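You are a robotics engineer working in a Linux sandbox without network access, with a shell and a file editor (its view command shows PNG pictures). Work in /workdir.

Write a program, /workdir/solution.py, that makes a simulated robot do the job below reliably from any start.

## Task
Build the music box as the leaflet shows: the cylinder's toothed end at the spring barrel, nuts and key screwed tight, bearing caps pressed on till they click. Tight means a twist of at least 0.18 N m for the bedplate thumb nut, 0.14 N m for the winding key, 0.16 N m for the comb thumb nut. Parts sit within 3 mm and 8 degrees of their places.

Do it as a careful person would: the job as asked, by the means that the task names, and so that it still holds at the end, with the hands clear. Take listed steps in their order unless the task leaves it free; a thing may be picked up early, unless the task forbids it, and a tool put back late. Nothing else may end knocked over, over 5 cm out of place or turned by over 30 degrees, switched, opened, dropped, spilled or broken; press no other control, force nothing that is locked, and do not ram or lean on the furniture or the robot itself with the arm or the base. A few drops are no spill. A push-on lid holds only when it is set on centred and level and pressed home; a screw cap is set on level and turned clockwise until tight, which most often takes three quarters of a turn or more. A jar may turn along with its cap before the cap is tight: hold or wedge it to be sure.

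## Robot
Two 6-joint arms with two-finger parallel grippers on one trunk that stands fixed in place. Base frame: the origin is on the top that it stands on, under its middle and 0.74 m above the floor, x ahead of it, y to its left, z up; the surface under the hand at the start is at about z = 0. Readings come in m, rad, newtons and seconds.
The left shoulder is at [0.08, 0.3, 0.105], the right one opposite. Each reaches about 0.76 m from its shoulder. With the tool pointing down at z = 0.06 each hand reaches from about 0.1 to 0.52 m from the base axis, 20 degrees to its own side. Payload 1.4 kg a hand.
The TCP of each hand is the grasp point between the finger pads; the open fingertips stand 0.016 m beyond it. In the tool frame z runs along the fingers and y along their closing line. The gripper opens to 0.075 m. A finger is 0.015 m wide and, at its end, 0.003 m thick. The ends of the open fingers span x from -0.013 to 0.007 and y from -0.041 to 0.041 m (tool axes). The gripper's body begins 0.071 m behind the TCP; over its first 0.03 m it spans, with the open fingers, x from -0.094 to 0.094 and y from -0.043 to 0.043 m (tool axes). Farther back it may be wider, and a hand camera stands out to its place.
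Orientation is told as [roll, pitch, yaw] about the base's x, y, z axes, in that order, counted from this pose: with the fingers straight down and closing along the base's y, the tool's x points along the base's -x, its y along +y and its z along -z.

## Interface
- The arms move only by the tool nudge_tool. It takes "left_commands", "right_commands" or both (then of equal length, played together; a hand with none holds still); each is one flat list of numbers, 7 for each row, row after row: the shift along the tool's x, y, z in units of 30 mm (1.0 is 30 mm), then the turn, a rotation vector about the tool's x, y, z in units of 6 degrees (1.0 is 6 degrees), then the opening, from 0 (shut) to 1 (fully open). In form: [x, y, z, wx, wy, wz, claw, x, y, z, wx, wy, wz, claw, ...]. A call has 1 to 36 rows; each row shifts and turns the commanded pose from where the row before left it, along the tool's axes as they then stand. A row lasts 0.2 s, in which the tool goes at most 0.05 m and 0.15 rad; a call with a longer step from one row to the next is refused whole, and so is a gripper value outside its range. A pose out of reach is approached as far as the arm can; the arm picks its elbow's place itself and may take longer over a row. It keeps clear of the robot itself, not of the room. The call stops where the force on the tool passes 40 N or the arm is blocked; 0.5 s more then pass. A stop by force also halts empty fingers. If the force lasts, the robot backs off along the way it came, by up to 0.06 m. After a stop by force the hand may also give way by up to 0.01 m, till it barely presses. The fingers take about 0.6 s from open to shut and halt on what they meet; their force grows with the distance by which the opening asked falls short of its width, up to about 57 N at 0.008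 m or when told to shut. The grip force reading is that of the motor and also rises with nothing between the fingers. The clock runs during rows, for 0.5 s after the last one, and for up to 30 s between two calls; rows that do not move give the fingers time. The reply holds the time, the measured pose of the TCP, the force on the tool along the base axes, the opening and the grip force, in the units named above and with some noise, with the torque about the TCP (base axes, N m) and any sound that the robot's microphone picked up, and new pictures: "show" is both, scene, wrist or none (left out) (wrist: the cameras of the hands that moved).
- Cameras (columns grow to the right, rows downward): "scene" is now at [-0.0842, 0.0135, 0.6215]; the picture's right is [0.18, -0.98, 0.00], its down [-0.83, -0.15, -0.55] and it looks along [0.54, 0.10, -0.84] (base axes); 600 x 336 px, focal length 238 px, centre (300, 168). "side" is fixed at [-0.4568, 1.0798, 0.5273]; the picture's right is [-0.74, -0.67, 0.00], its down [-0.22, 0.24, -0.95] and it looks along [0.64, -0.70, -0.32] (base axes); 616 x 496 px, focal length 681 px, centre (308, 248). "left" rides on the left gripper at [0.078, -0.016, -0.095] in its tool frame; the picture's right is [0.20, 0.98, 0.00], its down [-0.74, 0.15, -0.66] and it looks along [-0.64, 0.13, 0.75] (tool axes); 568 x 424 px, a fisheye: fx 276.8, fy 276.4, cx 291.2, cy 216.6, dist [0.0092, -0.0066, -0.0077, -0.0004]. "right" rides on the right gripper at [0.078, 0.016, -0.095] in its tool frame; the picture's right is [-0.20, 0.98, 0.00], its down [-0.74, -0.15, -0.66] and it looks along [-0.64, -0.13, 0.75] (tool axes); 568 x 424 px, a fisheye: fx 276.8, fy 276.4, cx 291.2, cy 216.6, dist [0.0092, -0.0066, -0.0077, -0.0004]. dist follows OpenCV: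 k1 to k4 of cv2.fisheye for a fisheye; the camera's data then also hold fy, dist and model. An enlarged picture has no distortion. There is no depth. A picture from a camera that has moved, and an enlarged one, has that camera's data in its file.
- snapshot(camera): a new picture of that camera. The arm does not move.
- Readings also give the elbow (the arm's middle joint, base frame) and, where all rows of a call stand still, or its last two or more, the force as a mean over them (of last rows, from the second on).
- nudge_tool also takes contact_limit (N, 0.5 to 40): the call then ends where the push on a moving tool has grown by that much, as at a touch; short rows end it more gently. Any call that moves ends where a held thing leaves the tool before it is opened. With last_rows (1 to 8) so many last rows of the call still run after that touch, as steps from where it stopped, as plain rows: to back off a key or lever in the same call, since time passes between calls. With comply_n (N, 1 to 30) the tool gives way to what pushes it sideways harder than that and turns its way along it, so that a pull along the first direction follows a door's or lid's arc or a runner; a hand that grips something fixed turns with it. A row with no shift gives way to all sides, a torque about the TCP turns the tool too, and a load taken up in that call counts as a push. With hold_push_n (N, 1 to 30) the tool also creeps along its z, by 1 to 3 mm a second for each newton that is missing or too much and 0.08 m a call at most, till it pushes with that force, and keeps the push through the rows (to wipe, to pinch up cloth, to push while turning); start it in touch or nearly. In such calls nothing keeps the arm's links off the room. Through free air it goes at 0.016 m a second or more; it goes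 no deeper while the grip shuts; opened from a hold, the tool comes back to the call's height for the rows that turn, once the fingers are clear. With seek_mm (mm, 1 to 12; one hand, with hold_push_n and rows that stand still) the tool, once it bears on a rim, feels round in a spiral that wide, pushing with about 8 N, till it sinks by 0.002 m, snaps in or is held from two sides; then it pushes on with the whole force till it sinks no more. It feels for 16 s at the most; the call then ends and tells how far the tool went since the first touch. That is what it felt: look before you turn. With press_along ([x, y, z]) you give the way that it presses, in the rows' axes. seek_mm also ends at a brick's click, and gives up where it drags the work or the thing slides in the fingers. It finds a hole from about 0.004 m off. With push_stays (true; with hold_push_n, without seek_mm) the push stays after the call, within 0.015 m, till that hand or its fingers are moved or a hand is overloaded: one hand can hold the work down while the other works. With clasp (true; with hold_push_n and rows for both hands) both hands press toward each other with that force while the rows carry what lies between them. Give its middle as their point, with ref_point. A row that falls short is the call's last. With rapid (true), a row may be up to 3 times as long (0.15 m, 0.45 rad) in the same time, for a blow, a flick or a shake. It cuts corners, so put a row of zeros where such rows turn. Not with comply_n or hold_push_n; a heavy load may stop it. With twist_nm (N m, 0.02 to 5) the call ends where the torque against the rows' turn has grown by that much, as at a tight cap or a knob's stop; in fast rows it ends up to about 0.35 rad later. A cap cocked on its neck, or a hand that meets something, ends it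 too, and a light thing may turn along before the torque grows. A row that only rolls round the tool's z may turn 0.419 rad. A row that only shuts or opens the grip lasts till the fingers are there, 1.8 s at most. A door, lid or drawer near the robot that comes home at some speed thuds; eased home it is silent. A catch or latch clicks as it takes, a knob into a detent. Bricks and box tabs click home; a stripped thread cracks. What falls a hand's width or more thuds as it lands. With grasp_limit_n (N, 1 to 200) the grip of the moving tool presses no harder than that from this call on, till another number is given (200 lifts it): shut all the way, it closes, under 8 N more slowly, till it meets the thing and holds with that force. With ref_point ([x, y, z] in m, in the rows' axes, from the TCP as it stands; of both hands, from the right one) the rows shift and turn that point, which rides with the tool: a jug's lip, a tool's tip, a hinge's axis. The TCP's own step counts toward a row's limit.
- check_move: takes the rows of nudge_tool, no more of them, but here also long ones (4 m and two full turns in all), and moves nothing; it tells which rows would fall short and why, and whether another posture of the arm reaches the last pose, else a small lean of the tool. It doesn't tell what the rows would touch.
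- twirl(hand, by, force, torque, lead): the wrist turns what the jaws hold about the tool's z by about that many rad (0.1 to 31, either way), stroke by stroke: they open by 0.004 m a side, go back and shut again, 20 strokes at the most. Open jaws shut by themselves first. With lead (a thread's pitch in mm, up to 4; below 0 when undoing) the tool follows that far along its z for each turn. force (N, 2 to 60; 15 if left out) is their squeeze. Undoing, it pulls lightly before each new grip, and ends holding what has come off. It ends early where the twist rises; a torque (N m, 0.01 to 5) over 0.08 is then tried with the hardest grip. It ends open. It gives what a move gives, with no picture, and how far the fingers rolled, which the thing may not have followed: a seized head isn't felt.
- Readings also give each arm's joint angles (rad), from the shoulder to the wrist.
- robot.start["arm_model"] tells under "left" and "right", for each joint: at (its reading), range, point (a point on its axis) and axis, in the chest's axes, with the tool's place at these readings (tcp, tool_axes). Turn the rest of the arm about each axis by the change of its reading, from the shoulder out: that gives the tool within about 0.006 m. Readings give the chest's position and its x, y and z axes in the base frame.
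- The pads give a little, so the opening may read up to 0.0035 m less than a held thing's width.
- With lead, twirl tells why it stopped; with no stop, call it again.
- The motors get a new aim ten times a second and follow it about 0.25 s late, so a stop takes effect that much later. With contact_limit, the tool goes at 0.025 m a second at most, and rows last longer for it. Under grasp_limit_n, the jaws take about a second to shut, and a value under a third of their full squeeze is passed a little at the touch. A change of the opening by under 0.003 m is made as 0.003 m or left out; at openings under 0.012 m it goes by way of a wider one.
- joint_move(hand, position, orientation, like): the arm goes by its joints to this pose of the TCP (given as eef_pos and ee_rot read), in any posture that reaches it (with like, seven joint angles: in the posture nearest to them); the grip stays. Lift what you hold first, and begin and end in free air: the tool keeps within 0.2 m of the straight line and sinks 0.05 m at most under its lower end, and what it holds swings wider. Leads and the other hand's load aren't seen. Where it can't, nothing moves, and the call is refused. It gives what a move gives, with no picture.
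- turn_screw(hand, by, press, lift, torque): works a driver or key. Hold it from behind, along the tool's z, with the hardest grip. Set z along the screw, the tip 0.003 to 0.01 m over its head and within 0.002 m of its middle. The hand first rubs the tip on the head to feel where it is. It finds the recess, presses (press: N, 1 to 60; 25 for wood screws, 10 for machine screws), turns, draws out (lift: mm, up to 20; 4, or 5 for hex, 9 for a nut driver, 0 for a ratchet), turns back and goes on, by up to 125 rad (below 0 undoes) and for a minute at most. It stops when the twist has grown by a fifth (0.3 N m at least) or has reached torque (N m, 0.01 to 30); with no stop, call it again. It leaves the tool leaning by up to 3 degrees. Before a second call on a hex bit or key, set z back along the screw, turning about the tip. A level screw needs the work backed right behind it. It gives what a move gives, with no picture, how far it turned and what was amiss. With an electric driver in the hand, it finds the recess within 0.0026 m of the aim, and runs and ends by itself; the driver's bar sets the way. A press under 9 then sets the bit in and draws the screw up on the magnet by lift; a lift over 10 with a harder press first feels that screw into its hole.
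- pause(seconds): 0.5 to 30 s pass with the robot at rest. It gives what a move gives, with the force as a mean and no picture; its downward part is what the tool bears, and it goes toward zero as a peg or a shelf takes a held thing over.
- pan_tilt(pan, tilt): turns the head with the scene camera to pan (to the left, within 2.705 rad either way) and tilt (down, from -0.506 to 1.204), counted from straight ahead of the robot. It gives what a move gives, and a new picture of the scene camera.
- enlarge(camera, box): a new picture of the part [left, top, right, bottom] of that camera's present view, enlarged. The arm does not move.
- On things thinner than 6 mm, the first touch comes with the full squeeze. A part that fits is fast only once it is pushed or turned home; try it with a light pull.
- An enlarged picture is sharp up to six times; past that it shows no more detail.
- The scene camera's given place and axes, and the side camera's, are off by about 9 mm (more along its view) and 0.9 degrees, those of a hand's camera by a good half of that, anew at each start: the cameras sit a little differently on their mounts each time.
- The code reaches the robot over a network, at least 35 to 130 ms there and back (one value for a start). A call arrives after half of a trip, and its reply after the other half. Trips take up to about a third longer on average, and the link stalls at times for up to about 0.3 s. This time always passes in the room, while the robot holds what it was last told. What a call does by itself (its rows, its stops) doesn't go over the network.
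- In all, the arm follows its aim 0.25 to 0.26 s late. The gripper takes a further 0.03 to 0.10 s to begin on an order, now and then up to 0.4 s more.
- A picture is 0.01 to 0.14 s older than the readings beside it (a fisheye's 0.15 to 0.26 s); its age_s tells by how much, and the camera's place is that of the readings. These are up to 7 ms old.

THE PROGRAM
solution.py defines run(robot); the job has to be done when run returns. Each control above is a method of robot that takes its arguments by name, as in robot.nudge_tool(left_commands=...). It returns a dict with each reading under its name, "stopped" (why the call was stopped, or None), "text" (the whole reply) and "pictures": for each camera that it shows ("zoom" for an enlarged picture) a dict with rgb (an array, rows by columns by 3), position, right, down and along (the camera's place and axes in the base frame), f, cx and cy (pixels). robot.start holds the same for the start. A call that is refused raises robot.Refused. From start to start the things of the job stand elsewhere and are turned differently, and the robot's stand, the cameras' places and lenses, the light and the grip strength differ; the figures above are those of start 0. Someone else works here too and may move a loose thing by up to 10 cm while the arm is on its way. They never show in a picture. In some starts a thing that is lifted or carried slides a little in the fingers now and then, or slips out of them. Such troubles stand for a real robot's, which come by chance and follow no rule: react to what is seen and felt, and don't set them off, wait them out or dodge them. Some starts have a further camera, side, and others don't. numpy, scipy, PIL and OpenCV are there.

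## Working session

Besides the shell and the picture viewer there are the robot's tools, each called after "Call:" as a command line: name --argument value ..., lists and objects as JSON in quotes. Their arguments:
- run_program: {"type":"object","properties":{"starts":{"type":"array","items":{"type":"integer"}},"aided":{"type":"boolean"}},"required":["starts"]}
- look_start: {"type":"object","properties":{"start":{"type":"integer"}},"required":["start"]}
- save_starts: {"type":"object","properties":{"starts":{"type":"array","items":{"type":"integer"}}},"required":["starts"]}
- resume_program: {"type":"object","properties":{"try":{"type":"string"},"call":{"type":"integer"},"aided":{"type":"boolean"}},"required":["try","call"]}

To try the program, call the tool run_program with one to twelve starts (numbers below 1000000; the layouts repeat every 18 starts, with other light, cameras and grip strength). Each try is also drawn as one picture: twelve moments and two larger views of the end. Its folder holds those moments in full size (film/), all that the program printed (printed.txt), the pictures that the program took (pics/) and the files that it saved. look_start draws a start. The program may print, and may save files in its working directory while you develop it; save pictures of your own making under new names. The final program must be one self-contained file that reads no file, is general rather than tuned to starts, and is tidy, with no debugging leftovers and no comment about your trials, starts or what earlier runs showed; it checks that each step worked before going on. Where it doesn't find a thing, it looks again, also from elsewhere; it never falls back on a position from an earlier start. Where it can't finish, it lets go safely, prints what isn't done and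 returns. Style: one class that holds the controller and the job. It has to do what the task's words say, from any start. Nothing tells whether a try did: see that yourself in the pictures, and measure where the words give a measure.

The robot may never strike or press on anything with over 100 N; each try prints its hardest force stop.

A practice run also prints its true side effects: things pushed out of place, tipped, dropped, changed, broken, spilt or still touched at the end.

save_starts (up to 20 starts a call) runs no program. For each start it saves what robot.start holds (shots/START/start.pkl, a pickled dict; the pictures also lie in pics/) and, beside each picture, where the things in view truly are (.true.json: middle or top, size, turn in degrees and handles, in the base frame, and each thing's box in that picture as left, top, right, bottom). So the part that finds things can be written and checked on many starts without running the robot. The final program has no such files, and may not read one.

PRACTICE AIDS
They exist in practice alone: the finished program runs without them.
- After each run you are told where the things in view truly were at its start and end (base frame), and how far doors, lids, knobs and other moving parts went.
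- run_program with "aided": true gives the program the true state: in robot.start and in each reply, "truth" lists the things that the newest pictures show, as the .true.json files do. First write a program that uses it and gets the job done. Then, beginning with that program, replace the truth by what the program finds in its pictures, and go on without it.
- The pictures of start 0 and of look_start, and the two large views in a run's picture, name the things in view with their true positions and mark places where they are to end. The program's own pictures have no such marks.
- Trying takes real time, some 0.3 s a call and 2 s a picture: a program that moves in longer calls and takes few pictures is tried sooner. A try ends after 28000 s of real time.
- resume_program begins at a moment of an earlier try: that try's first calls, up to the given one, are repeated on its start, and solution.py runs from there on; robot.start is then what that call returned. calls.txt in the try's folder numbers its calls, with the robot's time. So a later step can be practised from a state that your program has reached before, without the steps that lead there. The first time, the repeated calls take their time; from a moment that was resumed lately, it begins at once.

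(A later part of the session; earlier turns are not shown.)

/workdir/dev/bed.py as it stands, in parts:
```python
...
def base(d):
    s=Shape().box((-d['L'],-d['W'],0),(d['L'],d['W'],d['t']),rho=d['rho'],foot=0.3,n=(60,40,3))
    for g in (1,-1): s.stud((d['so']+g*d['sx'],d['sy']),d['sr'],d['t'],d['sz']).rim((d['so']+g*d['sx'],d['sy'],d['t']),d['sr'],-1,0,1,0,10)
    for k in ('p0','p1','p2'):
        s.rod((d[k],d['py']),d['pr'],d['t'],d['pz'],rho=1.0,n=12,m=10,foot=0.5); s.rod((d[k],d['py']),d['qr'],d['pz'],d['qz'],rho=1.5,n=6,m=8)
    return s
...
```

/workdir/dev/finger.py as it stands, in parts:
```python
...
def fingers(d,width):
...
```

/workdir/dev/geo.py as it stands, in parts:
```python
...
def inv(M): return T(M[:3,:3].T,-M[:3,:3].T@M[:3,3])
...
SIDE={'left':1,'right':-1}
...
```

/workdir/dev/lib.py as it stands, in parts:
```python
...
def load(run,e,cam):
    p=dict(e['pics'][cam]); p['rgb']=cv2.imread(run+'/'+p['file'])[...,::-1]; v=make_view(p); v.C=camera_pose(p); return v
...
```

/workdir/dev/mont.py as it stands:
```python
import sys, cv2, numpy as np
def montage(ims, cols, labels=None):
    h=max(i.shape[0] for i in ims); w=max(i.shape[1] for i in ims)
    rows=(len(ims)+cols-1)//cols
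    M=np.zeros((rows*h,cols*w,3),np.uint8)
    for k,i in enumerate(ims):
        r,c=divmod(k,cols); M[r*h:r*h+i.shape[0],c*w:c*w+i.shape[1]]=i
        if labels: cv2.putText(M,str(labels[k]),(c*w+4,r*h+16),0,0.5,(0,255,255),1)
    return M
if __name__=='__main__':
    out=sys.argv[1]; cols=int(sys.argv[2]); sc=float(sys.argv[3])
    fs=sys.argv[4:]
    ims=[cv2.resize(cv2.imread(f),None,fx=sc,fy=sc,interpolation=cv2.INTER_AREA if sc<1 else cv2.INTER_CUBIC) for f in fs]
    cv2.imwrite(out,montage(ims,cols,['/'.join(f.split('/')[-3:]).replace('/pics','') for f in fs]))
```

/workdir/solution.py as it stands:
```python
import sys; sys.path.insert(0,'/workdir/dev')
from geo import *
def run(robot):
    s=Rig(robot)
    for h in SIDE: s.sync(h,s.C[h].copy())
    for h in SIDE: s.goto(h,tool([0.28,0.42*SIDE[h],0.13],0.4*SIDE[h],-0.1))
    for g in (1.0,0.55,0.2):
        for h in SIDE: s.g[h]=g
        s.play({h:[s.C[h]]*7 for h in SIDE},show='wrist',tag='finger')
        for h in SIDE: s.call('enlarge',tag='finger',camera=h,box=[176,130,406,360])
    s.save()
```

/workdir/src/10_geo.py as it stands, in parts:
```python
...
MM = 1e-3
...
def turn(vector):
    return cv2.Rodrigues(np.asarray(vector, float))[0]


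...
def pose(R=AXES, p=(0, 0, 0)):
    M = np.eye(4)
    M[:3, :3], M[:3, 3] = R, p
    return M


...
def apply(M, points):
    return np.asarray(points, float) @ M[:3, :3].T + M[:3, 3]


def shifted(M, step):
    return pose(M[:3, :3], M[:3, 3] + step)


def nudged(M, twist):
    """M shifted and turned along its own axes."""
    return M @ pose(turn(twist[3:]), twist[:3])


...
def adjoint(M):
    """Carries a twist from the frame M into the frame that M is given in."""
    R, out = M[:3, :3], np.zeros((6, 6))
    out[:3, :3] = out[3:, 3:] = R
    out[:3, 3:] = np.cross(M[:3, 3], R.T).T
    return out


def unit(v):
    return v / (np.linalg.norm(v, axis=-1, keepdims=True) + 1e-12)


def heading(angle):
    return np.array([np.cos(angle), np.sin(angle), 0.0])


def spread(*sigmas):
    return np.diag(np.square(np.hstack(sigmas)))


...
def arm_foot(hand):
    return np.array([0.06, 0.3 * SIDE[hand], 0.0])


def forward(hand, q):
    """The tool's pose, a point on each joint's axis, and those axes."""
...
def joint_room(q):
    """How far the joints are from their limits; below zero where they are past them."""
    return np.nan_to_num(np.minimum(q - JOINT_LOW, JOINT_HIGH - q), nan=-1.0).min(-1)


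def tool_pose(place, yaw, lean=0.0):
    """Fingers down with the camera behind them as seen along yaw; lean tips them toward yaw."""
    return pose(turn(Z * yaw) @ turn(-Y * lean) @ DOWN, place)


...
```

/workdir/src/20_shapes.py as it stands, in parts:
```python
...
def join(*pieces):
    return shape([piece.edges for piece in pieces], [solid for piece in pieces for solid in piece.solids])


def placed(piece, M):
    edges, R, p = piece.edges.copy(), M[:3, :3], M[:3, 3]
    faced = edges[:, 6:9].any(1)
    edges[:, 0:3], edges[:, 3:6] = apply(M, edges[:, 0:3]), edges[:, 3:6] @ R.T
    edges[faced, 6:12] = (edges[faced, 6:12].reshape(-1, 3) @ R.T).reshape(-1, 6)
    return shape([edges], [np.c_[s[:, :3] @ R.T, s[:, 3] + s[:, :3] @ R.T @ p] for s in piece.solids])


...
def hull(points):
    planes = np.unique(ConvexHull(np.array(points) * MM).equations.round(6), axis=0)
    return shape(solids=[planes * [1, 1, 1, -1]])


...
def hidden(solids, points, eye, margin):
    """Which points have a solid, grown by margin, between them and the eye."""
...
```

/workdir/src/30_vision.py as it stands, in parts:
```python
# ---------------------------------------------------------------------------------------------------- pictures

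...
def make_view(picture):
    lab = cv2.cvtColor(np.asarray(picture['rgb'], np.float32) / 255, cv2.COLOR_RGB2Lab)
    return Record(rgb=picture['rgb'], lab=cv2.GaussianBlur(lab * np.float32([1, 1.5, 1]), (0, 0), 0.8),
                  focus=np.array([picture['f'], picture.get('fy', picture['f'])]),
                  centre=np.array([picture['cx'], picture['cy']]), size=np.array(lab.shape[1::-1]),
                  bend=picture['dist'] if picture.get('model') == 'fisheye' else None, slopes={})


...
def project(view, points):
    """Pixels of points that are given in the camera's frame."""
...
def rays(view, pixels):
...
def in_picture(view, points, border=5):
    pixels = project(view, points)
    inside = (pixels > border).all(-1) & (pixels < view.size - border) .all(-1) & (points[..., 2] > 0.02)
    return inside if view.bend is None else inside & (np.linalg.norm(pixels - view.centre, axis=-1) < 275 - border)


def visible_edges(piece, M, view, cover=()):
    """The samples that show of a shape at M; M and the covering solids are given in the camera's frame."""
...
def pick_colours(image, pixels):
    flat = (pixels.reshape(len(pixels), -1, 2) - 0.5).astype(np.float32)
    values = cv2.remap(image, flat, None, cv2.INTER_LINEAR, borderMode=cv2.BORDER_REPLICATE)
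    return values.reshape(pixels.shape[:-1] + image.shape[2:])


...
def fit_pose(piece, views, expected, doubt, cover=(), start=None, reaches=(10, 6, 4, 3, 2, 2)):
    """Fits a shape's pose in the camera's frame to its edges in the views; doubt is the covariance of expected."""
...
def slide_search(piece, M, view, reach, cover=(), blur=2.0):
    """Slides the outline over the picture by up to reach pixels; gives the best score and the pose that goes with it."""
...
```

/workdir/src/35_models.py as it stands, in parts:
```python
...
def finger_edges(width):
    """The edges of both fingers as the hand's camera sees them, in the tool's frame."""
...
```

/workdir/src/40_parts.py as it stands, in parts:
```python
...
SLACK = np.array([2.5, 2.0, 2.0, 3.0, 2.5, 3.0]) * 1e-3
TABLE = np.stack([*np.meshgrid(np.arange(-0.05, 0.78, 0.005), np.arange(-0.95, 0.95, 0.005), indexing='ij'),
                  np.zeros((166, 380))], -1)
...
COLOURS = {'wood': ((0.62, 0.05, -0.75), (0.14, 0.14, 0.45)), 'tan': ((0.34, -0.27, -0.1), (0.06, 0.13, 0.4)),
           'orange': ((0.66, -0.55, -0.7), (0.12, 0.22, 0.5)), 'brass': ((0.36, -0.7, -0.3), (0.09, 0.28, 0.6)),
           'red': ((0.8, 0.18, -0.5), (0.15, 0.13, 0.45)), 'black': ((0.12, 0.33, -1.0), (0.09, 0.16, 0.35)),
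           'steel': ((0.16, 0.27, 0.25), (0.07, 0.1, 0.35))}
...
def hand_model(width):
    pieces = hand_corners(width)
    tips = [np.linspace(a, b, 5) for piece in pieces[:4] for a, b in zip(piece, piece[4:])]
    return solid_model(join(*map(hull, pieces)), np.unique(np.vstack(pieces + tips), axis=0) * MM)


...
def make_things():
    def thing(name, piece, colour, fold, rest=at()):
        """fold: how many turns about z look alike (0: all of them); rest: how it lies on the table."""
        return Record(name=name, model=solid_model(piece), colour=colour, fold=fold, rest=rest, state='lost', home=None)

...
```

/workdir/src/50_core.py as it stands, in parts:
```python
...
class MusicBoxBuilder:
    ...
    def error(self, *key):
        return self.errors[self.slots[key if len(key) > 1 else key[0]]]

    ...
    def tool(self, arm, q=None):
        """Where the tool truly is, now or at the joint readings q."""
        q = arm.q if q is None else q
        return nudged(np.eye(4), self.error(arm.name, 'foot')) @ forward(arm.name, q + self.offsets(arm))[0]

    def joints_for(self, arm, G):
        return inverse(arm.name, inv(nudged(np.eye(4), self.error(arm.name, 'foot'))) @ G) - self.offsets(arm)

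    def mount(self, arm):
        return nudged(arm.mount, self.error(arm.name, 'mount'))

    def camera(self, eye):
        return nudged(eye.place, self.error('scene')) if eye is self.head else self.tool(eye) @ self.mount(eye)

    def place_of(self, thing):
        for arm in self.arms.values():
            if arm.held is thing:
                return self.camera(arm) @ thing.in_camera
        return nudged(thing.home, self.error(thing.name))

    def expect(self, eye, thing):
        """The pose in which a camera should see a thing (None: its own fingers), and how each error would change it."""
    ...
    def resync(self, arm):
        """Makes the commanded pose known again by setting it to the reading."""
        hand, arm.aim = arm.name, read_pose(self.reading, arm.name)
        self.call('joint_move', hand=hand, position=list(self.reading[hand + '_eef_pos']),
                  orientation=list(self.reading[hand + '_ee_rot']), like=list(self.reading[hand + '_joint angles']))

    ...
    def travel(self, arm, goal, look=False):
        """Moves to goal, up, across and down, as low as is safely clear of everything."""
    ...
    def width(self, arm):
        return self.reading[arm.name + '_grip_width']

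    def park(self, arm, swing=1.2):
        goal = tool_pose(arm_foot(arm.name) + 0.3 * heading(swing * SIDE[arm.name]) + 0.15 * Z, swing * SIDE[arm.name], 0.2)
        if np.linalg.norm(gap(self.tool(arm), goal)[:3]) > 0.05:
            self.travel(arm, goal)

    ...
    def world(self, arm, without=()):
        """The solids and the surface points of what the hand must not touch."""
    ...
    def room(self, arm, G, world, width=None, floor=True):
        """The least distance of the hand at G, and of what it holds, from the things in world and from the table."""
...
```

```bash
cd /workdir; cat > src/60_see.py <<'E'
    # ------------------------------------------------------------------------------------------------ seeing

    def zoom(self, eye, point, grain=0.0002):
        """An enlarged view around a point of the room, with about grain metres to a pixel there."""
        view, seen = eye.view, apply(inv(self.camera(eye)), point)
        half = view.size / 2 if eye is self.head else np.full(2, view.size[0] / 2)
        half = half / np.clip(np.linalg.norm(seen) / grain / view.focus[0], 1.6, 6)
        middle = np.clip(project(view, seen), half, view.size - half)
        reply = self.call('enlarge', camera=eye.name, box=[float(v) for v in (*(middle - half), *(middle + half))])
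        return make_view(reply['pictures']['zoom'])

    def cover(self, eye, thing):
        """The solids that may hide a thing from a camera, in that camera's frame."""
        back = inv(self.camera(eye))
        pieces = [placed(other.model, back @ self.place_of(other)) for other in self.things.values()
                  if other is not thing and other.state != 'lost' and (other is not self.base or thing.state == 'loose')
                  and np.linalg.norm(self.place_of(other)[:3, 3] - self.place_of(thing)[:3, 3])
                  < other.model.radius + thing.model.radius + 0.05]
        return join(*pieces).solids + self.robot_solids(eye)

    def robot_solids(self, eye):
        """The robot's hands and links, in a camera's frame."""
        back, solids = inv(self.camera(eye)), []
        for arm in self.arms.values():
            hand = placed(hand_model(round(self.width(arm) / MM)), back @ self.tool(arm)).solids
            joints = apply(back, forward(arm.name, arm.q)[1]) / MM
            links = [hull(np.vstack([a + LINK, b + LINK])).solids[0] for a, b in zip(joints[:3], joints[1:4])]
            solids += hand[:-1] + links[:2] if arm is eye else hand + links
        return solids

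    def search_fit(self, piece, view, seen, doubt, cover):
        """Fits a shape whose outline may lie many pixels from where it is expected."""
        best, random = None, np.random.default_rng(0)
        starts = [seen] + [nudged(seen, twist) for twist in random.multivariate_normal(np.zeros(6), doubt, 24)]
        edges = visible_edges(piece, seen, view, cover)
        if len(edges.weight) < 8:
            return fit_pose(piece, [view], seen, doubt, cover)
        J = np.c_[edges.gain, np.cross(edges.points, edges.gain)]
        reach = 3 * np.sqrt(np.einsum('ni,ij,nj->n', J, doubt, J).max())
        if reach < 7:
            return fit_pose(piece, [view], seen, doubt, cover, reaches=(7, 4, 3, 2))
        slid = [slide_search(piece, M, view, min(reach, 40), cover) for M in starts[:int(reach)]]
        for _, start in sorted(slid, key=lambda s: -s[0])[:3]:
            fit = fit_pose(piece, [view], seen, doubt, cover, start, (8, 6, 4, 3, 2))
            if best is None or fit.share > best.share:
                best = fit
            if best.share > 0.75:
                break
        return best

    def measure(self, eye, thing, close=None, least=0.5):
        """Fits a thing (None: the fingers) in the camera's last picture, and in the enlarged one if that is given,
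        and learns from it. False if it is not there."""
        seen, H = self.expect(eye, thing)
        piece = finger_edges(self.width(eye) / MM) if thing is None else thing.model
        cover = () if thing is None else self.cover(eye, thing)
        size = 0.04 if thing is None else thing.model.radius
        noise = spread([0.00015] * 3, [0.001 + 0.0002 / size] * 3)
        noise[:3, :3] += np.outer(*[inv(seen)[:3, 3] * (0.001 + 0.00005 / size)] * 2)
        doubt = H @ self.doubt @ H.T + noise
        fit = self.search_fit(piece, eye.view, seen, doubt, cover)
        if close is not None:
            fit = fit_pose(piece, [eye.view, close], seen, doubt, cover, fit.pose, (6, 4, 3, 2))
        miss = gap(seen, fit.pose)
        fit.surprise = np.sqrt(miss @ np.linalg.solve(doubt, miss))
        if fit.share < least or fit.count < 20 or fit.surprise > 7:
            return False
        self.learn(eye, thing, fit, noise)
        return True

    def colours(self, eye, view):
        """The view's colours as they differ from the table's."""
        if view.tones is None:
            tones = np.log(cv2.GaussianBlur(np.asarray(view.rgb, np.float32), (0, 0), 0.7) + 4)
            view.tones = np.dstack([tones[..., 0] - tones[..., 1], tones[..., 2] - tones[..., 1], tones[..., 1]])
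        if eye.name not in self.table_colour:
            points = apply(inv(self.camera(eye)), TABLE[30:110:2, 90:290:2].reshape(-1, 3))
            tones = pick_colours(view.tones, project(view, points[in_picture(view, points)]))
            self.table_colour[eye.name] = np.median(tones[np.argsort(tones @ [1, 0.3, 0])[:len(tones) // 3]], axis=0)
        return view.tones - np.float32(self.table_colour[eye.name])

    def likeness(self, eye, view, colour):
        """How likely each pixel is to have this colour (None: the table's)."""
        if colour not in view.likeness:
            tones = self.colours(eye, view)
            bare = np.exp(-0.5 * np.square((tones - np.float32([0, 0, -0.1])) / np.float32([0.05, 0.07, 0.4])).sum(-1))
            if colour is None:
                view.likeness[colour] = bare / (bare + 0.03)
            else:
                middle, sigma = np.float32(COLOURS[colour])
                own = np.exp(-0.5 * np.square((tones - middle) / sigma).sum(-1))
                view.likeness[colour] = own / (own + 2 * bare + 0.01)
        return view.likeness[colour]

    def quality(self, eye, view, thing, fit, cover):
        """How well a fitted outline holds the thing's colour inside it, and no more of it outside."""
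        edges = visible_edges(thing.model, fit.pose, view, cover)
        if edges.weight.sum() < 15:
            return 0.0
        step = edges.across * (1.5 + 0.0012 * np.linalg.norm(edges.gain, axis=1))[:, None]
        beyond = apply(inv(fit.pose), rays(view, edges.pixels + 1.5 * step))
        outer = edges.weight * ~hidden(thing.model.solids, beyond, inv(fit.pose)[:3, 3], 0)
        likeness = self.likeness(eye, view, thing.colour)
        inside, outside = (outer @ pick_colours(likeness, edges.pixels + k * step) / (outer.sum() + 1e-9) for k in (-1, 1.5))
        whole = visible_edges(thing.model, fit.pose, view).weight.sum()
        return fit.share * np.sqrt(inside) * (1 - outside) ** 2 * min(1.0, 1.5 * edges.weight.sum() / whole)

    def spots(self, eye, view, thing, near):
        """Places on the table that show enough of the thing's colour and are not accounted for."""
        back = inv(self.camera(eye))
        size = np.prod(np.ptp(thing.model.points, axis=0)) ** (1 / 3)
        grid = TABLE + Z * min(0.015, np.ptp(apply(thing.rests[0], thing.model.points)[:, 2]) * 0.7)
        seen = apply(back, grid)
        amount = pick_colours(self.likeness(eye, view, thing.colour), project(view, seen)) * in_picture(view, seen, 2)
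        amount = cv2.GaussianBlur(amount.astype(np.float32), (0, 0), 0.35 * size / 0.005)
        peaks = (amount == cv2.dilate(amount, np.ones((5, 5)))) & (amount > 0.1)
        if near is not None:
            peaks &= np.linalg.norm(TABLE[..., :2] - near[:2], axis=-1) < 0.14
        points = grid[peaks][np.argsort(-amount[peaks])]
        points = points[np.min([np.linalg.norm(points - arm_foot(hand), axis=1) for hand in SIDE], axis=0) < 0.75]
        known = [placed(piece.model, back @ piece.place) for piece in self.world(eye, [thing])]
        return points[~hidden(join(*known).solids + self.robot_solids(eye), apply(back, points), np.zeros(3), 0.002)][:8]

    def try_spot(self, eye, view, thing, spot, rest):
        """The best fit of a thing that lies on the table at about spot, with its quality."""
        back, model = inv(self.camera(eye)), thing.model
        middle = apply(rest, model.middle) * [1, 1, 0]
        grain = np.linalg.norm(apply(back, spot)) / view.focus[0]
        blur = float(np.clip(round(max(0.0015, 0.02 * model.radius) / grain), 1, 4))
        fold = thing.fold if rest[2, 2] > 0.9 else 1
        count = int(2 * np.pi * model.radius / (3 * blur * grain * fold)) + 1 if fold else 1
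        starts = [back @ pose(turn(Z * yaw), spot * [1, 1, 0]) @ shifted(rest, -middle)
                  for yaw in np.arange(count) * 2 * np.pi / max(fold, 1) / count]
        cover, best = self.robot_solids(eye), (0.0, None)
        cover = [s for s in cover if hidden([s], apply(back, spot)[None], np.zeros(3), model.radius)[0]]
        slid = [slide_search(model, M, view, (0.006 + 0.25 * model.radius) / grain, cover, blur) for M in starts]
        for _, start in sorted(slid, key=lambda s: -s[0])[:3]:
            axes = adjoint(pose(rest[:3, :3].T))
            doubt = axes @ spread(0.005, 0.005, 0.003, 0.03, 0.03, 0.15) @ axes.T
            start = self.laid_down(inv(back) @ start, inv(back)[:3, 3], rest)
            fit = fit_pose(model, [view], back @ start, doubt, cover, reaches=(int(3 * blur) + 2, 4, 3, 2))
            best = max(best, (self.quality(eye, view, thing, fit, cover), fit), key=lambda b: b[0])
        return best

    @staticmethod
    def laid_down(M, eye, rest):
        """The pose in which a thing rests on the table on the line from eye through M."""
        R = M[:3, :3] @ rest[:3, :3].T
        sight = M[:3, 3] - eye
        return pose(turn(Z * np.arctan2(R[1, 0] - R[0, 1], R[0, 0] + R[1, 1])) @ rest[:3, :3],
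                    eye + sight * (rest[2, 3] - eye[2]) / sight[2])

    def scan(self, eye, views, things, near=None, least=0.3):
        """Looks for lost things in views of one camera, the largest first, and notes those that are found."""
        for thing in sorted(things, key=lambda t: -t.model.radius):
            found = [(*self.try_spot(eye, view, thing, spot, rest), view, spot, rest) for view in views
                     for spot in self.spots(eye, view, thing, near) for rest in thing.rests]
            rivals = [other for other in self.things.values() if other.state == 'lost' and other.colour == thing.colour
                      and 0.5 < other.model.radius / thing.model.radius < 1]
            for quality, fit, view, spot, rest in sorted(found, key=lambda f: -f[0]):
                if quality < least:
                    break
                if all(self.try_spot(eye, view, other, spot, other.rests[0])[0] < quality for other in rivals):
                    C = self.camera(eye)
                    self.put(thing, self.laid_down(C @ fit.pose, C[:3, 3], rest), 0.03, 0.2)
                    self.learn(eye, thing, fit, spread([0.001] * 3, [0.01 + 0.001 / thing.model.radius] * 3))
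                    thing.state, thing.quality = 'loose', quality
                    break

    def lost(self):
        return [thing for thing in self.things.values() if thing.state == 'lost']

    def survey(self, swing):
        """Swings the arms aside and looks over the table with the head."""
        for arm in self.arms.values():
            self.park(arm, swing)
        for pan in (0.35, -0.3, 1.0, -0.95):
            self.call('pan_tilt', pan=pan, tilt=0.95)
            self.scan(self.head, [self.head.view], [thing for thing in self.lost() if thing.model.radius > 0.1])
            foot = self.camera(self.head)[:3, 3] * [1, 1, 0]
            views = [self.zoom(self.head, foot + out * heading(pan), np.hypot(out, 0.62) / 700) for out in (0.3, 0.62)]
            seen = apply(inv(self.camera(self.head)), TABLE)
            bare = pick_colours(self.likeness(self.head, self.head.view, None), project(self.head.view, seen))
            self.table_map = np.maximum(self.table_map, bare * in_picture(self.head.view, seen))
            if self.base.state != 'lost':
                self.scan(self.head, views, self.lost())

E
python3 - <<'E'
import re
p='/workdir/src/30_vision.py'; s=open(p).read()
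s=s.replace("slopes={})","slopes={},\n                  tones=None, likeness={})").replace("border) .all","border).all")
s=s.replace("""    flat = (pixels.reshape(len(pixels), -1, 2) - 0.5).astype(np.float32)
""","""    flat = (pixels.reshape(len(pixels), -1, 2) - 0.5).clip(-1e4, 1e4).astype(np.float32)
""")
open(p,'w').write(s)
p='/workdir/src/40_parts.py'; s=open(p).read()
s=s.replace("fold=fold, rest=rest,","fold=fold, rests=[rest],")
s=s.replace("TABLE = np.stack","LINK = np.vstack([AXES, -AXES]) * 55\nTABLE = np.stack")
open(p,'w').write(s)
E
cat > dev/harness.py <<'E'


# ======== dev harness ========
import pickle, sys, time, json
np.set_printoptions(precision=2, suppress=True, linewidth=200)
LOG = []; TXT = open('trace.txt', 'w'); NOW = Record(n=0, tag='', t0=time.time(), truth={})
def note(*a): print('[%d]' % NOW.n, *a, file=TXT, flush=True)
class Dev(MusicBoxBuilder):
    def call(self, name, **kw):
        t = time.time(); r = super().call(name, **kw); NOW.n += 1
        e = {a: b for a, b in r.items() if a not in ('pictures',)}
        e.update(name=name, tag=NOW.tag, kw={a: b for a, b in kw.items() if 'commands' not in a}, n=NOW.n, pics={}, real=time.time() - t,
                 rows=max([len(b) // 7 for a, b in kw.items() if 'commands' in a] + [0]))
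        for c, p in r.get('pictures', {}).items():
            e['pics'][c] = {a: b for a, b in p.items() if a != 'rgb'}; e['pics'][c]['file'] = 'p%04d_%s.png' % (NOW.n, c)
            cv2.imwrite(e['pics'][c]['file'], p['rgb'][..., ::-1])
        if r.get('pictures'):
            e['cam'] = {eye.name: self.camera(eye) for eye in (self.head, *self.arms.values())}
            e['mount'] = {h: self.mount(a) for h, a in self.arms.items()}
            e['things'] = {t.name: (t.state, self.place_of(t)) for t in self.things.values() if t.state != 'lost'}
        e['tool'] = {h: self.tool(a) for h, a in self.arms.items()}
        if r.get('truth'): NOW.truth = r['truth']
        if r.get('stopped') or 'out of reach' in r['text']: note('STOP', name, r.get('stopped'), 'REACH' * ('out of reach' in r['text']))
        for l in r['text'].split('\n'):
            if l.lower().startswith(('sound', 'heard', 'the microphone')): note(l)
        LOG.append(e); return r
    def search_fit(self, *a):
        self._fit = super().search_fit(*a); return self._fit
    def learn(self, eye, thing, fit, noise):
        seen = self.expect(eye, thing)[0]; super().learn(eye, thing, fit, noise); self._fit = fit
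        LOG[-1].setdefault('fits', []).append((eye.name, thing.name if thing else None, fit.pose, fit.share))
        note('learn', eye.name, thing.name if thing else 'fingers', 'share %.2f n %d s %.1f' % (fit.share, fit.count, getattr(fit, 'surprise', 0)), gap(seen, fit.pose) * 1e3)
    def measure(self, eye, thing, *a, **k):
        ok = super().measure(eye, thing, *a, **k)
        if not ok: note('MISS', eye.name, thing.name if thing else 'fingers', 'share %.2f n %d' % (self._fit.share, self._fit.count))
        return ok
    def save(self, name=None):
        pickle.dump(LOG, open('log.pkl', 'wb'))
        if name:
            note('checkpoint', name, 'clock', self.reading['clock'], 'real %.0f' % (time.time() - NOW.t0))
            d = {k: v for k, v in vars(self).items() if k not in ('robot', '_fit', 'reading')}
            keep = [(e, e.view) for e in (self.head, *self.arms.values())]
            for e, _ in keep: e.view = None
            pickle.dump(d, open('state_%d.pkl' % NOW.n, 'wb'))
            for e, v in keep: e.view = v
    @classmethod
    def resume(cls, robot, run, n):
        s = cls.__new__(cls); vars(s).update(pickle.load(open('/workdir/runs/%s/state_%d.pkl' % (run, n), 'rb'))); s.robot, s.reading = robot, robot.start; NOW.n = n
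        for name, fresh in make_things().items():
            old = s.things[name]; vars(old).update({k: v for k, v in vars(fresh).items() if k not in ('state', 'home') and (k not in vars(old) or k in ('model', 'rests', 'grips', 'seat'))})
        return s
def truth_pose(t, thing):
    R = turn(Z * np.radians(t['yaw'])) @ thing.rests[0][:3, :3]
    P = thing.model.points; return pose(R, np.array(t['centre']) - R @ ((P.min(0) + P.max(0)) / 2))
def compare(s, truth):
    for th in s.things.values():
        if th.state == 'lost': note('LOST', th.name); continue
        c = apply(s.place_of(th), th.model.middle); M = s.place_of(th); t = min(truth, key=lambda t: np.linalg.norm(c - t['centre']))
        note('%-20s %-20s' % (th.name, t['name']), (c - t['centre']) * 1e3, 'yaw %.0f/%.0f q %.2f' % (np.degrees(np.arctan2(M[1, 0], M[0, 0])), t['yaw'], getattr(th, 'quality', 0)))
E
cat > dev/build.py <<'E'
import glob,sys
s=''.join(open(f).read() for f in sorted(glob.glob('/workdir/src/*.py'))).rstrip('\n')+'\n'
if len(sys.argv)>1: s+=open('/workdir/dev/harness.py').read()+open('/workdir/dev/'+sys.argv[1]+'.py').read()
compile(s,'solution.py','exec'); open('/workdir/solution.py','w').write(s)
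E
cat > dev/x_survey.py <<'E'
def run(robot):
    s = Dev(robot)
    try:
        for arm in s.arms.values(): s.resync(arm)
        s.survey(1.75); compare(s, robot.start['truth']); s.save('surveyed')
    finally: s.save()
E
python3 dev/build.py x_survey
```

```text
(no output)
```

Call:
run_program --starts '[13]' --aided true

```text
start 13: the program ran to its end; ended at 24 s after 16 calls; force stops 0; side effects: none; picture: runs/011_start13/film.png
truly, at the start (base frame, m): bedplate middle [0.47, 0.385, 0.026], turned -90.0 degrees; spring barrel middle [0.325, 0.488, 0.012], turned -151.0 degrees; pinned cylinder middle [0.495, -0.203, 0.018], turned -83.0 degrees; steel comb middle [0.388, -0.162, 0.006], turned -110.0 degrees; governor middle [0.208, -0.264, 0.024], turned 76.0 degrees; governor fan middle [0.156, 0.028, 0.007], turned -105.0 degrees; large bell middle [0.313, -0.282, 0.013], turned -112.0 degrees; middle bell middle [0.593, -0.409, 0.013], turned -107.0 degrees; small bell middle [0.228, 0.009, 0.013], turned 158.0 degrees; bedplate thumb nut middle [0.358, 0.271, 0.009], turned 93.0 degrees; bedplate thumb nut middle [0.291, 0.421, 0.009], turned -2.0 degrees; winding key middle [0.269, 0.277, 0.007], turned -102.0 degrees; bearing cap middle [0.216, 0.346, 0.008], turned -38.0 degrees; bearing cap middle [0.171, 0.442, 0.008], turned -92.0 degrees; comb thumb nut middle [0.411, -0.312, 0.009], turned 144.0 degrees; comb thumb nut middle [0.409, -0.422, 0.009], turned 104.0 degrees
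truly, at the end (base frame, m): bedplate middle [0.47, 0.385, 0.026], turned -90.0 degrees; spring barrel middle [0.325, 0.488, 0.012], turned -151.0 degrees; pinned cylinder middle [0.495, -0.203, 0.018], turned -83.0 degrees; steel comb middle [0.388, -0.162, 0.006], turned -110.0 degrees; governor middle [0.208, -0.264, 0.024], turned 76.0 degrees; governor fan middle [0.156, 0.028, 0.007], turned -105.0 degrees; large bell middle [0.313, -0.282, 0.013], turned -112.0 degrees; middle bell middle [0.593, -0.409, 0.013], turned -107.0 degrees; small bell middle [0.228, 0.009, 0.013], turned 158.0 degrees; bedplate thumb nut middle [0.358, 0.271, 0.009], turned 93.0 degrees; bedplate thumb nut middle [0.291, 0.421, 0.009], turned -2.0 degrees; winding key middle [0.269, 0.277, 0.007], turned -102.0 degrees; bearing cap middle [0.216, 0.346, 0.008], turned -38.0 degrees; bearing cap middle [0.171, 0.442, 0.008], turned -92.0 degrees; comb thumb nut middle [0.411, -0.312, 0.009], turned 144.0 degrees; comb thumb nut middle [0.409, -0.422, 0.009], turned 104.0 degrees
```

```bash
cd /workdir; cat runs/011_start13/trace.txt | cut -c1-110; python3 dev/mont.py dev/m1.png 3 0.9 runs/011_start13/p00{05_scene,06_zoom,07_zoom,08_scene,09_zoom,10_zoom}.png
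```

```text
[5] learn scene bedplate share 0.79 n 361 s 0.0 [ 1.36 -2.08  2.24 21.74 13.97  0.  ]
[11] learn scene base share 0.77 n 172 s 0.0 [-0.    0.01 -0.01 14.53  2.4  -0.  ]
[13] learn scene cylinder share 0.59 n 37 s 0.0 [ 0.24  0.31 -0.25 -0.06 -2.14 -0.  ]
[13] learn scene barrel share 1.00 n 68 s 0.0 [ 0.24  0.25 -0.34  4.52  1.78 -0.  ]
[13] learn scene key share 0.75 n 65 s 0.0 [-0.2  -0.4  -0.22 -7.53 -0.   -3.73]
[13] learn scene small bell share 0.52 n 61 s 0.0 [ 0.06  0.04 -0.1  -4.76  2.4  -0.  ]
[13] learn scene left cap share 1.00 n 36 s 0.0 [-0.04 -0.26 -0.37  1.09  9.98  0.  ]
[13] learn scene left bedplate nut share 0.96 n 67 s 0.0 [-0.2  -0.1   0.27  3.06 -7.25  0.  ]
[13] learn scene right bedplate nut share 0.94 n 68 s 0.0 [ 0.09  0.09 -0.14  0.15 -1.74  0.  ]
[13] learn scene left comb nut share 0.54 n 18 s 0.0 [-0.01  0.    0.02  0.47  0.34 -0.  ]
[16] learn scene middle bell share 0.74 n 69 s 0.0 [ 0.24 -0.12 -0.34 -6.14 -0.98  0.  ]
[16] learn scene governor share 0.92 n 79 s 0.0 [ -0.11  -0.39  -0.63 -14.03  -1.15   0.  ]
[16] learn scene right cap share 1.00 n 24 s 0.0 [ 0.21 -0.    0.2  -0.39  0.07  0.  ]
[16] learn scene right comb nut share 0.99 n 68 s 0.0 [  0.    -0.    -0.    -4.01 -11.84  -0.  ]
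[16] base                 bedplate thumb nut   [  37.07 -163.19   39.28] yaw -89/93 q 0.38
[16] bedplate             bedplate             [ 9.35 24.92 -0.31] yaw -89/-90 q 0.71
[16] left bedplate nut    bedplate thumb nut   [-3.93 26.49  0.04] yaw -0/93 q 0.92
[16] right bedplate nut   bedplate thumb nut   [-4.6  26.12  0.04] yaw 0/-2 q 0.92
[16] cylinder             spring barrel        [140.65 325.52   6.3 ] yaw -0/-151 q 0.37
[16] left cap             bearing cap          [-3.27 25.37 -0.5 ] yaw 142/-38 q 0.99
[16] right cap            comb thumb nut       [-390.86 -310.73   -1.49] yaw 102/104 q 0.33
[16] LOST comb
[16] left comb nut        governor fan         [-1.16 33.46  2.04] yaw -0/-105 q 0.34
[16] right comb nut       comb thumb nut       [22.41 -2.99  0.04] yaw -0/144 q 0.97
[16] governor             governor             [20.69 -4.01 -0.58] yaw 75/76 q 0.72
[16] barrel               spring barrel        [-5.31 26.74  0.06] yaw -0/-151 q 0.98
[16] LOST fan
[16] key                  winding key          [-2.92 23.82  0.01] yaw -102/-102 q 0.69
[16] LOST large bell
[16] middle bell          large bell           [17.26 -7.95  0.07] yaw -0/-112 q 0.69
[16] small bell           winding key          [-6.14 17.49  6.07] yaw -0/-102 q 0.32
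[16] checkpoint surveyed clock 23.5 real 33
```

View /workdir/dev/m1.png

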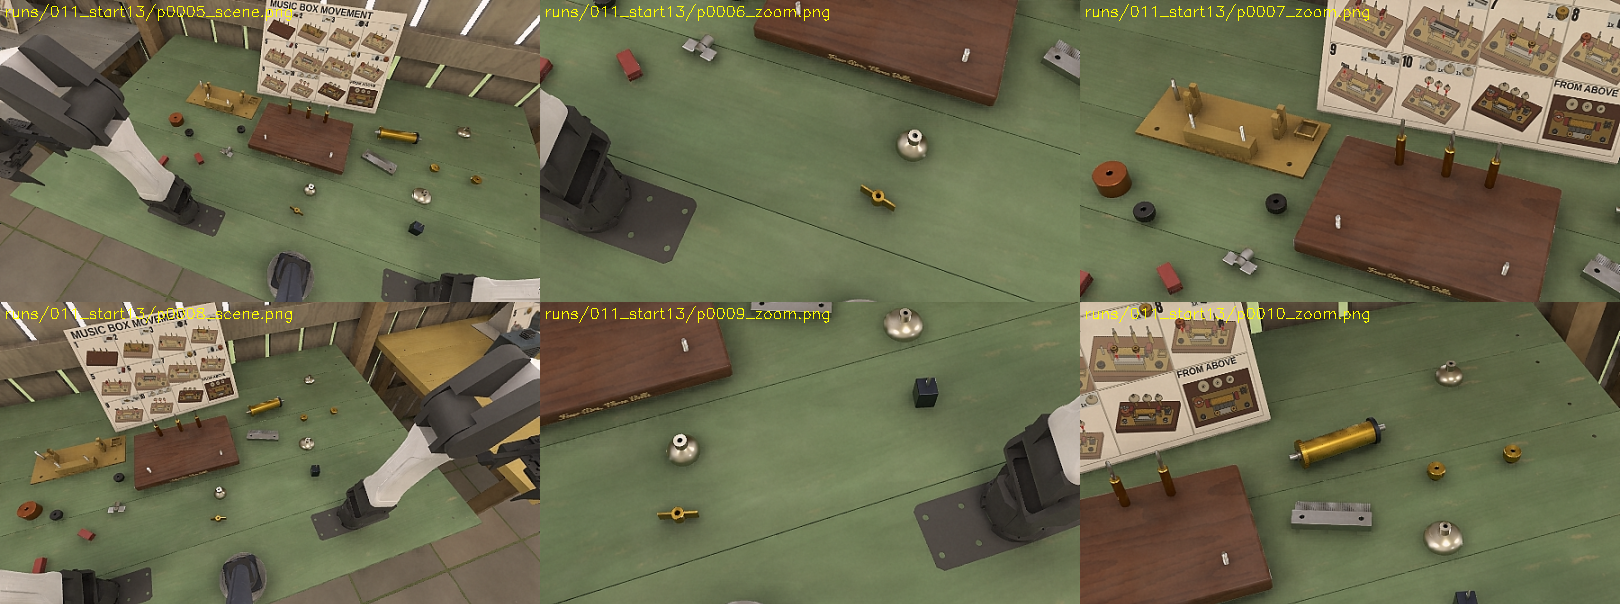

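```bash
cd /workdir; cat >> src/60_see.py <<'E'
    def viewpoints(self, arm, point, distances, leans=(-0.3, 0.0, 0.3, 0.55), margin=0.03, rise=0.3):
        """Reachable tool poses, with their joint readings, from which the hand's camera sees point above its fingers."""
        toward = np.arctan2(*(point - arm_foot(arm.name))[1::-1])
        poses = []
        for yaw, lean, far in itertools.product(toward + np.linspace(-1.8, 1.8, 13), leans, distances):
            G = tool_pose(np.zeros(3), yaw, lean)
            poses.append(shifted(G, point - apply(G @ self.mount(arm), unit(np.array([0, -rise, 1])) * far)))
        poses, world = np.array(poses), self.world(arm)
        joints = self.joints_for(arm, poses)
        return [(G, q) for G, q in zip(poses, joints) if comfort(arm.name, q) > 0.08 and self.room(arm, G, world) > margin]

    def calibrate(self, arm):
        """Looks at the base from several sides, until the arm's errors are known."""
        middle = apply(self.place_of(self.base), [0, 0, 0.03])
        options = self.viewpoints(arm, middle, (0.26, 0.32, 0.4), margin=0.045)
        for roll, pitch in ((0, 0.3), (-1.3, 0), (1.3, 0), (0, -0.3), (0.7, 0.55), (-0.7, 0.55)):
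            def cost(option):
                G, q = option
                return abs(q[5] - roll) + abs(q[1:4].sum() - np.pi + pitch) + 8 * np.linalg.norm(G[:3, 3] - middle)
            self.travel(arm, options.pop(int(np.argmin([cost(option) for option in options])))[0], look=True)
            self.measure(arm, None, self.zoom(arm, apply(self.tool(arm), [0, 0, -0.01])) if roll == 0 else None, 0.7)
            self.measure(arm, self.base)

E
python3 - <<'E'
p='/workdir/src/10_geo.py'; s=open(p).read()
s=s.replace('''def tool_pose(''','''def comfort(hand, q):
    """The room to the joints' limits, but none where the hand would come near its own upper arm."""
    if joint_room(q) <= 0:
        return -1.0
    G, points, _ = forward(hand, q)
    near = apply(G, [[0.1, 0, -0.115], [0.05, 0, -0.14], [-0.11, 0, -0.07], [0, 0, 0], [-0.04, 0.05, -0.07], [-0.04, -0.05, -0.07]])
    return min(joint_room(q), 5 * (np.linalg.norm(near[:, None] - np.linspace(*points[1:3], 12), axis=-1).min() - 0.06))


def tool_pose(''')
open(p,'w').write(s)
E
cat > dev/x_parts.py <<'E'
NAMES={'bedplate':['bedplate'],'spring barrel':['barrel'],'pinned cylinder':['cylinder'],'steel comb':['comb'],'governor':['governor'],'governor fan':['fan'],'large bell':['large bell'],'middle bell':['middle bell'],'small bell':['small bell'],
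 'bedplate thumb nut':['left bedplate nut','right bedplate nut'],'winding key':['key'],'bearing cap':['left cap','right cap'],'comb thumb nut':['left comb nut','right comb nut']}
def use_truth(s,truth,sig=0.002):
    names={k:list(v) for k,v in NAMES.items()}
    for t in truth:
        th=s.things[names[t['name']].pop(0)]; s.put(th,truth_pose(t,th),sig,0.02); th.state='loose'
def run(robot):
    s = Dev.resume(robot,'011_start13',16)
    try:
        use_truth(s,pickle.load(open('/workdir/runs/011_start13/log.pkl','rb'))[4]['truth'])
        for h in ('right','left'):
            arm=s.arms[h]; NOW.tag='base'; s.calibrate(arm)
            note('errors',*[s.error(h,k)*1e3 for k in ('joints','foot','mount')])
            B=s.place_of(s.base)
            for X_ in [(-100*SIDE[h],-57,35),(-59*SIDE[h],67,80),(0,67,80)]:
                c=apply(B,np.array(X_)*MM); o=s.viewpoints(arm,c,(0.15,0.18),margin=0.02,rise=0.2); o.sort(key=lambda a:a[1][5]+a[1][4])
                for G,q in ([o[0],o[len(o)//2],o[-1]] if o else []):
                    s.travel(arm,G,look=True); s.measure(arm,s.base,s.zoom(arm,c))
            for name in ['bedplate','left bedplate nut','left cap','key','barrel'] if h=='left' else ['cylinder','comb','left comb nut','large bell','small bell','middle bell','fan','governor']:
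                th=s.things[name]; NOW.tag=name; c=apply(s.place_of(th),th.model.middle)
                up=s.viewpoints(arm,c,(0.15,0.18) if th.model.radius<0.1 else (0.18,0.22),leans=(-0.2,0.1,0.35),margin=0.025,rise=0.2); up.sort(key=lambda a:a[1][5])
                low=s.viewpoints(arm,c,(0.165,0.19),leans=(0.68,0.75),margin=0.014,rise=0.14); low.sort(key=lambda a:a[1][5]+a[1][4])
                pick=lambda o,n:[o[i] for i in sorted(set(np.linspace(0,len(o)-1,n).astype(int)))] if o else []
                for G,q in pick(up,3)+pick(low,3)[::-1]:
                    s.travel(arm,G,look=True); z=s.zoom(arm,c,0.0002 if th.model.radius<0.05 else 0.0003)
                    if name=='bedplate': s.measure(arm,th,z)
            s.park(arm)
        s.save('parts')
    finally: s.save()
E
python3 dev/build.py x_parts
```

```text
(no output)
```

Call:
resume_program --try "011_start13" --call 16 --aided true

```text
start 13: the program ran to its end; ended at 413 s after 190 calls; force stops 0; side effects: none; picture: runs/012_start13/film.png
truly, at the start (base frame, m): bedplate middle [0.47, 0.385, 0.026], turned -90.0 degrees; spring barrel middle [0.325, 0.488, 0.012], turned -151.0 degrees; pinned cylinder middle [0.495, -0.203, 0.018], turned -83.0 degrees; steel comb middle [0.388, -0.162, 0.006], turned -110.0 degrees; governor middle [0.208, -0.264, 0.024], turned 76.0 degrees; governor fan middle [0.156, 0.028, 0.007], turned -105.0 degrees; large bell middle [0.313, -0.282, 0.013], turned -112.0 degrees; middle bell middle [0.593, -0.409, 0.013], turned -107.0 degrees; small bell middle [0.228, 0.009, 0.013], turned 158.0 degrees; bedplate thumb nut middle [0.358, 0.271, 0.009], turned 93.0 degrees; bedplate thumb nut middle [0.291, 0.421, 0.009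], turned -2.0 degrees; winding key middle [0.269, 0.277, 0.007], turned -102.0 degrees; bearing cap middle [0.216, 0.346, 0.008], turned -38.0 degrees; bearing cap middle [0.171, 0.442, 0.008], turned -92.0 degrees; comb thumb nut middle [0.411, -0.312, 0.009], turned 144.0 degrees; comb thumb nut middle [0.409, -0.422, 0.009], turned 104.0 degrees
truly, at the end (base frame, m): bedplate middle [0.47, 0.385, 0.026], turned -90.0 degrees; spring barrel middle [0.325, 0.488, 0.012], turned -151.0 degrees; pinned cylinder middle [0.495, -0.203, 0.018], turned -83.0 degrees; steel comb middle [0.388, -0.162, 0.006], turned -110.0 degrees; governor middle [0.208, -0.264, 0.024], turned 76.0 degrees; governor fan middle [0.156, 0.028, 0.007], turned -105.0 degrees; large bell middle [0.313, -0.282, 0.013], turned -112.0 degrees; middle bell middle [0.593, -0.409, 0.013], turned -107.0 degrees; small bell middle [0.228, 0.009, 0.013], turned 158.0 degrees; bedplate thumb nut middle [0.358, 0.271, 0.009], turned 93.0 degrees; bedplate thumb nut middle [0.291, 0.421, 0.009], turned -2.0 degrees; winding key middle [0.314, 0.304, 0.007], turned -115.0 degrees; bearing cap middle [0.216, 0.346, 0.008], turned -38.0 degrees; bearing cap middle [0.171, 0.442, 0.008], turned -92.0 degrees; comb thumb nut middle [0.411, -0.312, 0.009], turned 144.0 degrees; comb thumb nut middle [0.409, -0.422, 0.009], turned 104.0 degrees
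```

```bash
cd /workdir
cut -c1-150 runs/012_start13/trace.txt | head -70
```

```text
[18] learn right fingers share 0.94 n 238 s 1.1 [-0.82  4.24 -3.43  5.08  2.14  1.91]
[18] learn right base share 0.87 n 175 s 2.9 [ 41.8    4.93   7.11 -13.63 -24.34 -18.71]
[19] learn right fingers share 0.94 n 126 s 0.3 [ 0.02 -0.04 -0.04  1.42  0.92 -0.13]
[19] learn right base share 0.81 n 172 s 2.0 [-0.07 -4.81 -2.19 -8.43  0.24  0.49]
[20] learn right fingers share 0.94 n 126 s 0.2 [ 0.01 -0.02 -0.02  0.82 -0.99 -0.67]
[20] learn right base share 0.86 n 171 s 2.4 [ -0.75  -3.5   -4.92 -18.29  -9.96   4.38]
[22] learn right fingers share 0.93 n 240 s 0.6 [-0.06  0.09  0.09  0.02 -0.27  1.43]
[22] learn right base share 0.78 n 191 s 0.7 [-0.75  0.12  0.94 -0.96  2.28  1.27]
[23] learn right fingers share 0.96 n 126 s 0.4 [ 0.03 -0.02 -0.07  1.81 -0.68  0.13]
[23] learn right base share 0.85 n 189 s 2.2 [-1.87 -2.54  0.1  -3.33  0.81  8.87]
[24] learn right fingers share 0.94 n 126 s 0.3 [ 0.03 -0.02 -0.04  0.49 -1.04 -0.22]
[24] learn right base share 0.90 n 148 s 1.1 [-1.48 -0.48  1.18  2.03  4.57  1.3 ]
[24] errors [ 12.91  19.49  -3.79 -45.9    3.96   0.15] [-5.47  8.67 -1.66 -3.13 -2.83  2.27] [-5.08 -2.42  2.71 -1.56  6.5   1.92]
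[26] learn right base share 0.83 n 148 s 2.7 [-1.83 -4.16 -0.04 -1.65 -3.6   8.65]
[28] learn right base share 0.81 n 261 s 1.4 [-0.88 -1.47 -0.69 -3.38 -2.47  4.2 ]
[30] learn right base share 0.81 n 204 s 1.9 [ 0.35 -2.31 -0.85 -6.8  -6.95  2.42]
[32] learn right base share 0.91 n 215 s 1.2 [ 0.    0.84  0.98  2.98 -1.18  1.  ]
[34] learn right base share 0.83 n 221 s 0.4 [-0.61 -0.2   0.1   0.26  0.89  1.05]
[36] learn right base share 0.87 n 236 s 0.7 [-0.62 -0.18  0.22 -0.38  1.64  2.01]
[121] STOP nudge_tool None REACH
[127] learn left fingers share 0.98 n 240 s 1.3 [-3.29 -0.71 -3.61  9.65  3.3   1.39]
[127] learn left base share 0.79 n 185 s 1.7 [ 24.38   4.88  12.57  49.88 -45.45  11.91]
[128] learn left fingers share 0.93 n 126 s 0.8 [ 0.01 -0.08 -0.07  4.39  2.46  1.02]
[128] learn left base share 0.83 n 167 s 1.9 [  1.53  -2.94   1.33 -18.85  -0.01   4.13]
[129] learn left fingers share 0.95 n 126 s 0.8 [ 0.02  0.   -0.03  3.99  3.57  1.34]
[129] learn left base share 0.86 n 149 s 1.4 [ 2.52  0.46  1.76  4.53 -2.7   1.71]
[131] learn left fingers share 0.95 n 241 s 0.6 [-0.02  0.02  0.04  1.37  3.21 -0.75]
[131] learn left base share 0.85 n 150 s 1.1 [ 1.31 -0.27  0.21 -1.19 -4.74  0.72]
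[132] learn left fingers share 0.96 n 126 s 0.5 [ 0.01 -0.02 -0.05  1.97  2.01  0.68]
[132] learn left base share 0.88 n 155 s 0.5 [ 0.6   0.39  0.59  1.39 -1.96  0.19]
[133] learn left fingers share 0.92 n 126 s 0.5 [ 0.04 -0.02 -0.03  1.79  2.48  0.8 ]
[133] learn left base share 0.91 n 200 s 1.5 [  0.98  -1.77  -0.92 -10.6   -1.09  -1.42]
[133] errors [ 15.22   3.62  16.14  27.82  -0.13 -44.65] [ 6.14  5.02 -3.26  2.99  0.58  2.28] [ 0.41 -5.16  0.78 -3.66  8.19  4.47]
[135] learn left base share 0.86 n 239 s 2.3 [ -0.22  -3.41  -1.12 -11.66   6.61  -1.04]
[137] learn left base share 0.87 n 322 s 1.4 [-0.28 -0.18 -0.81 -1.02  5.11  2.62]
[139] learn left base share 0.82 n 146 s 1.6 [-0.51 -2.1  -0.71 -6.42  4.87 -2.56]
[141] learn left base share 0.90 n 254 s 1.4 [ 0.59  1.1   0.94  2.54 -4.59 -1.  ]
[143] learn left base share 0.89 n 213 s 0.8 [-0.29  0.83  0.58  1.59 -0.73  2.3 ]
[145] learn left base share 0.89 n 231 s 1.3 [ 0.28  0.72  1.12  3.02 -0.66  2.63]
[147] learn left base share 0.91 n 247 s 0.8 [ 0.79  0.59  0.59  1.78 -3.03  0.7 ]
[149] learn left base share 0.88 n 255 s 0.9 [-0.09  0.19  0.77  0.51 -0.57  1.67]
[151] learn left base share 0.89 n 279 s 1.2 [ 0.65  0.47  1.11  2.14 -1.2   0.76]
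[153] learn left bedplate share 0.89 n 590 s 6.3 [-13.29  -5.12  -8.74  -7.34   4.95   7.15]
[155] learn left bedplate share 0.88 n 572 s 2.3 [-2.13 -1.25 -1.43 -1.23  3.86  2.21]
[157] learn left bedplate share 0.85 n 572 s 2.8 [-1.51 -1.52 -2.42 -3.57  5.32  2.86]
[159] learn left bedplate share 0.83 n 554 s 3.7 [-1.19 -1.08 -3.93 -5.25  5.43  0.57]
[161] learn left bedplate share 0.85 n 533 s 1.2 [ 0.07 -0.39 -0.43 -0.21  2.94 -2.01]
[188] STOP nudge_tool None REACH
[206] checkpoint parts clock 412.9 real 463
```

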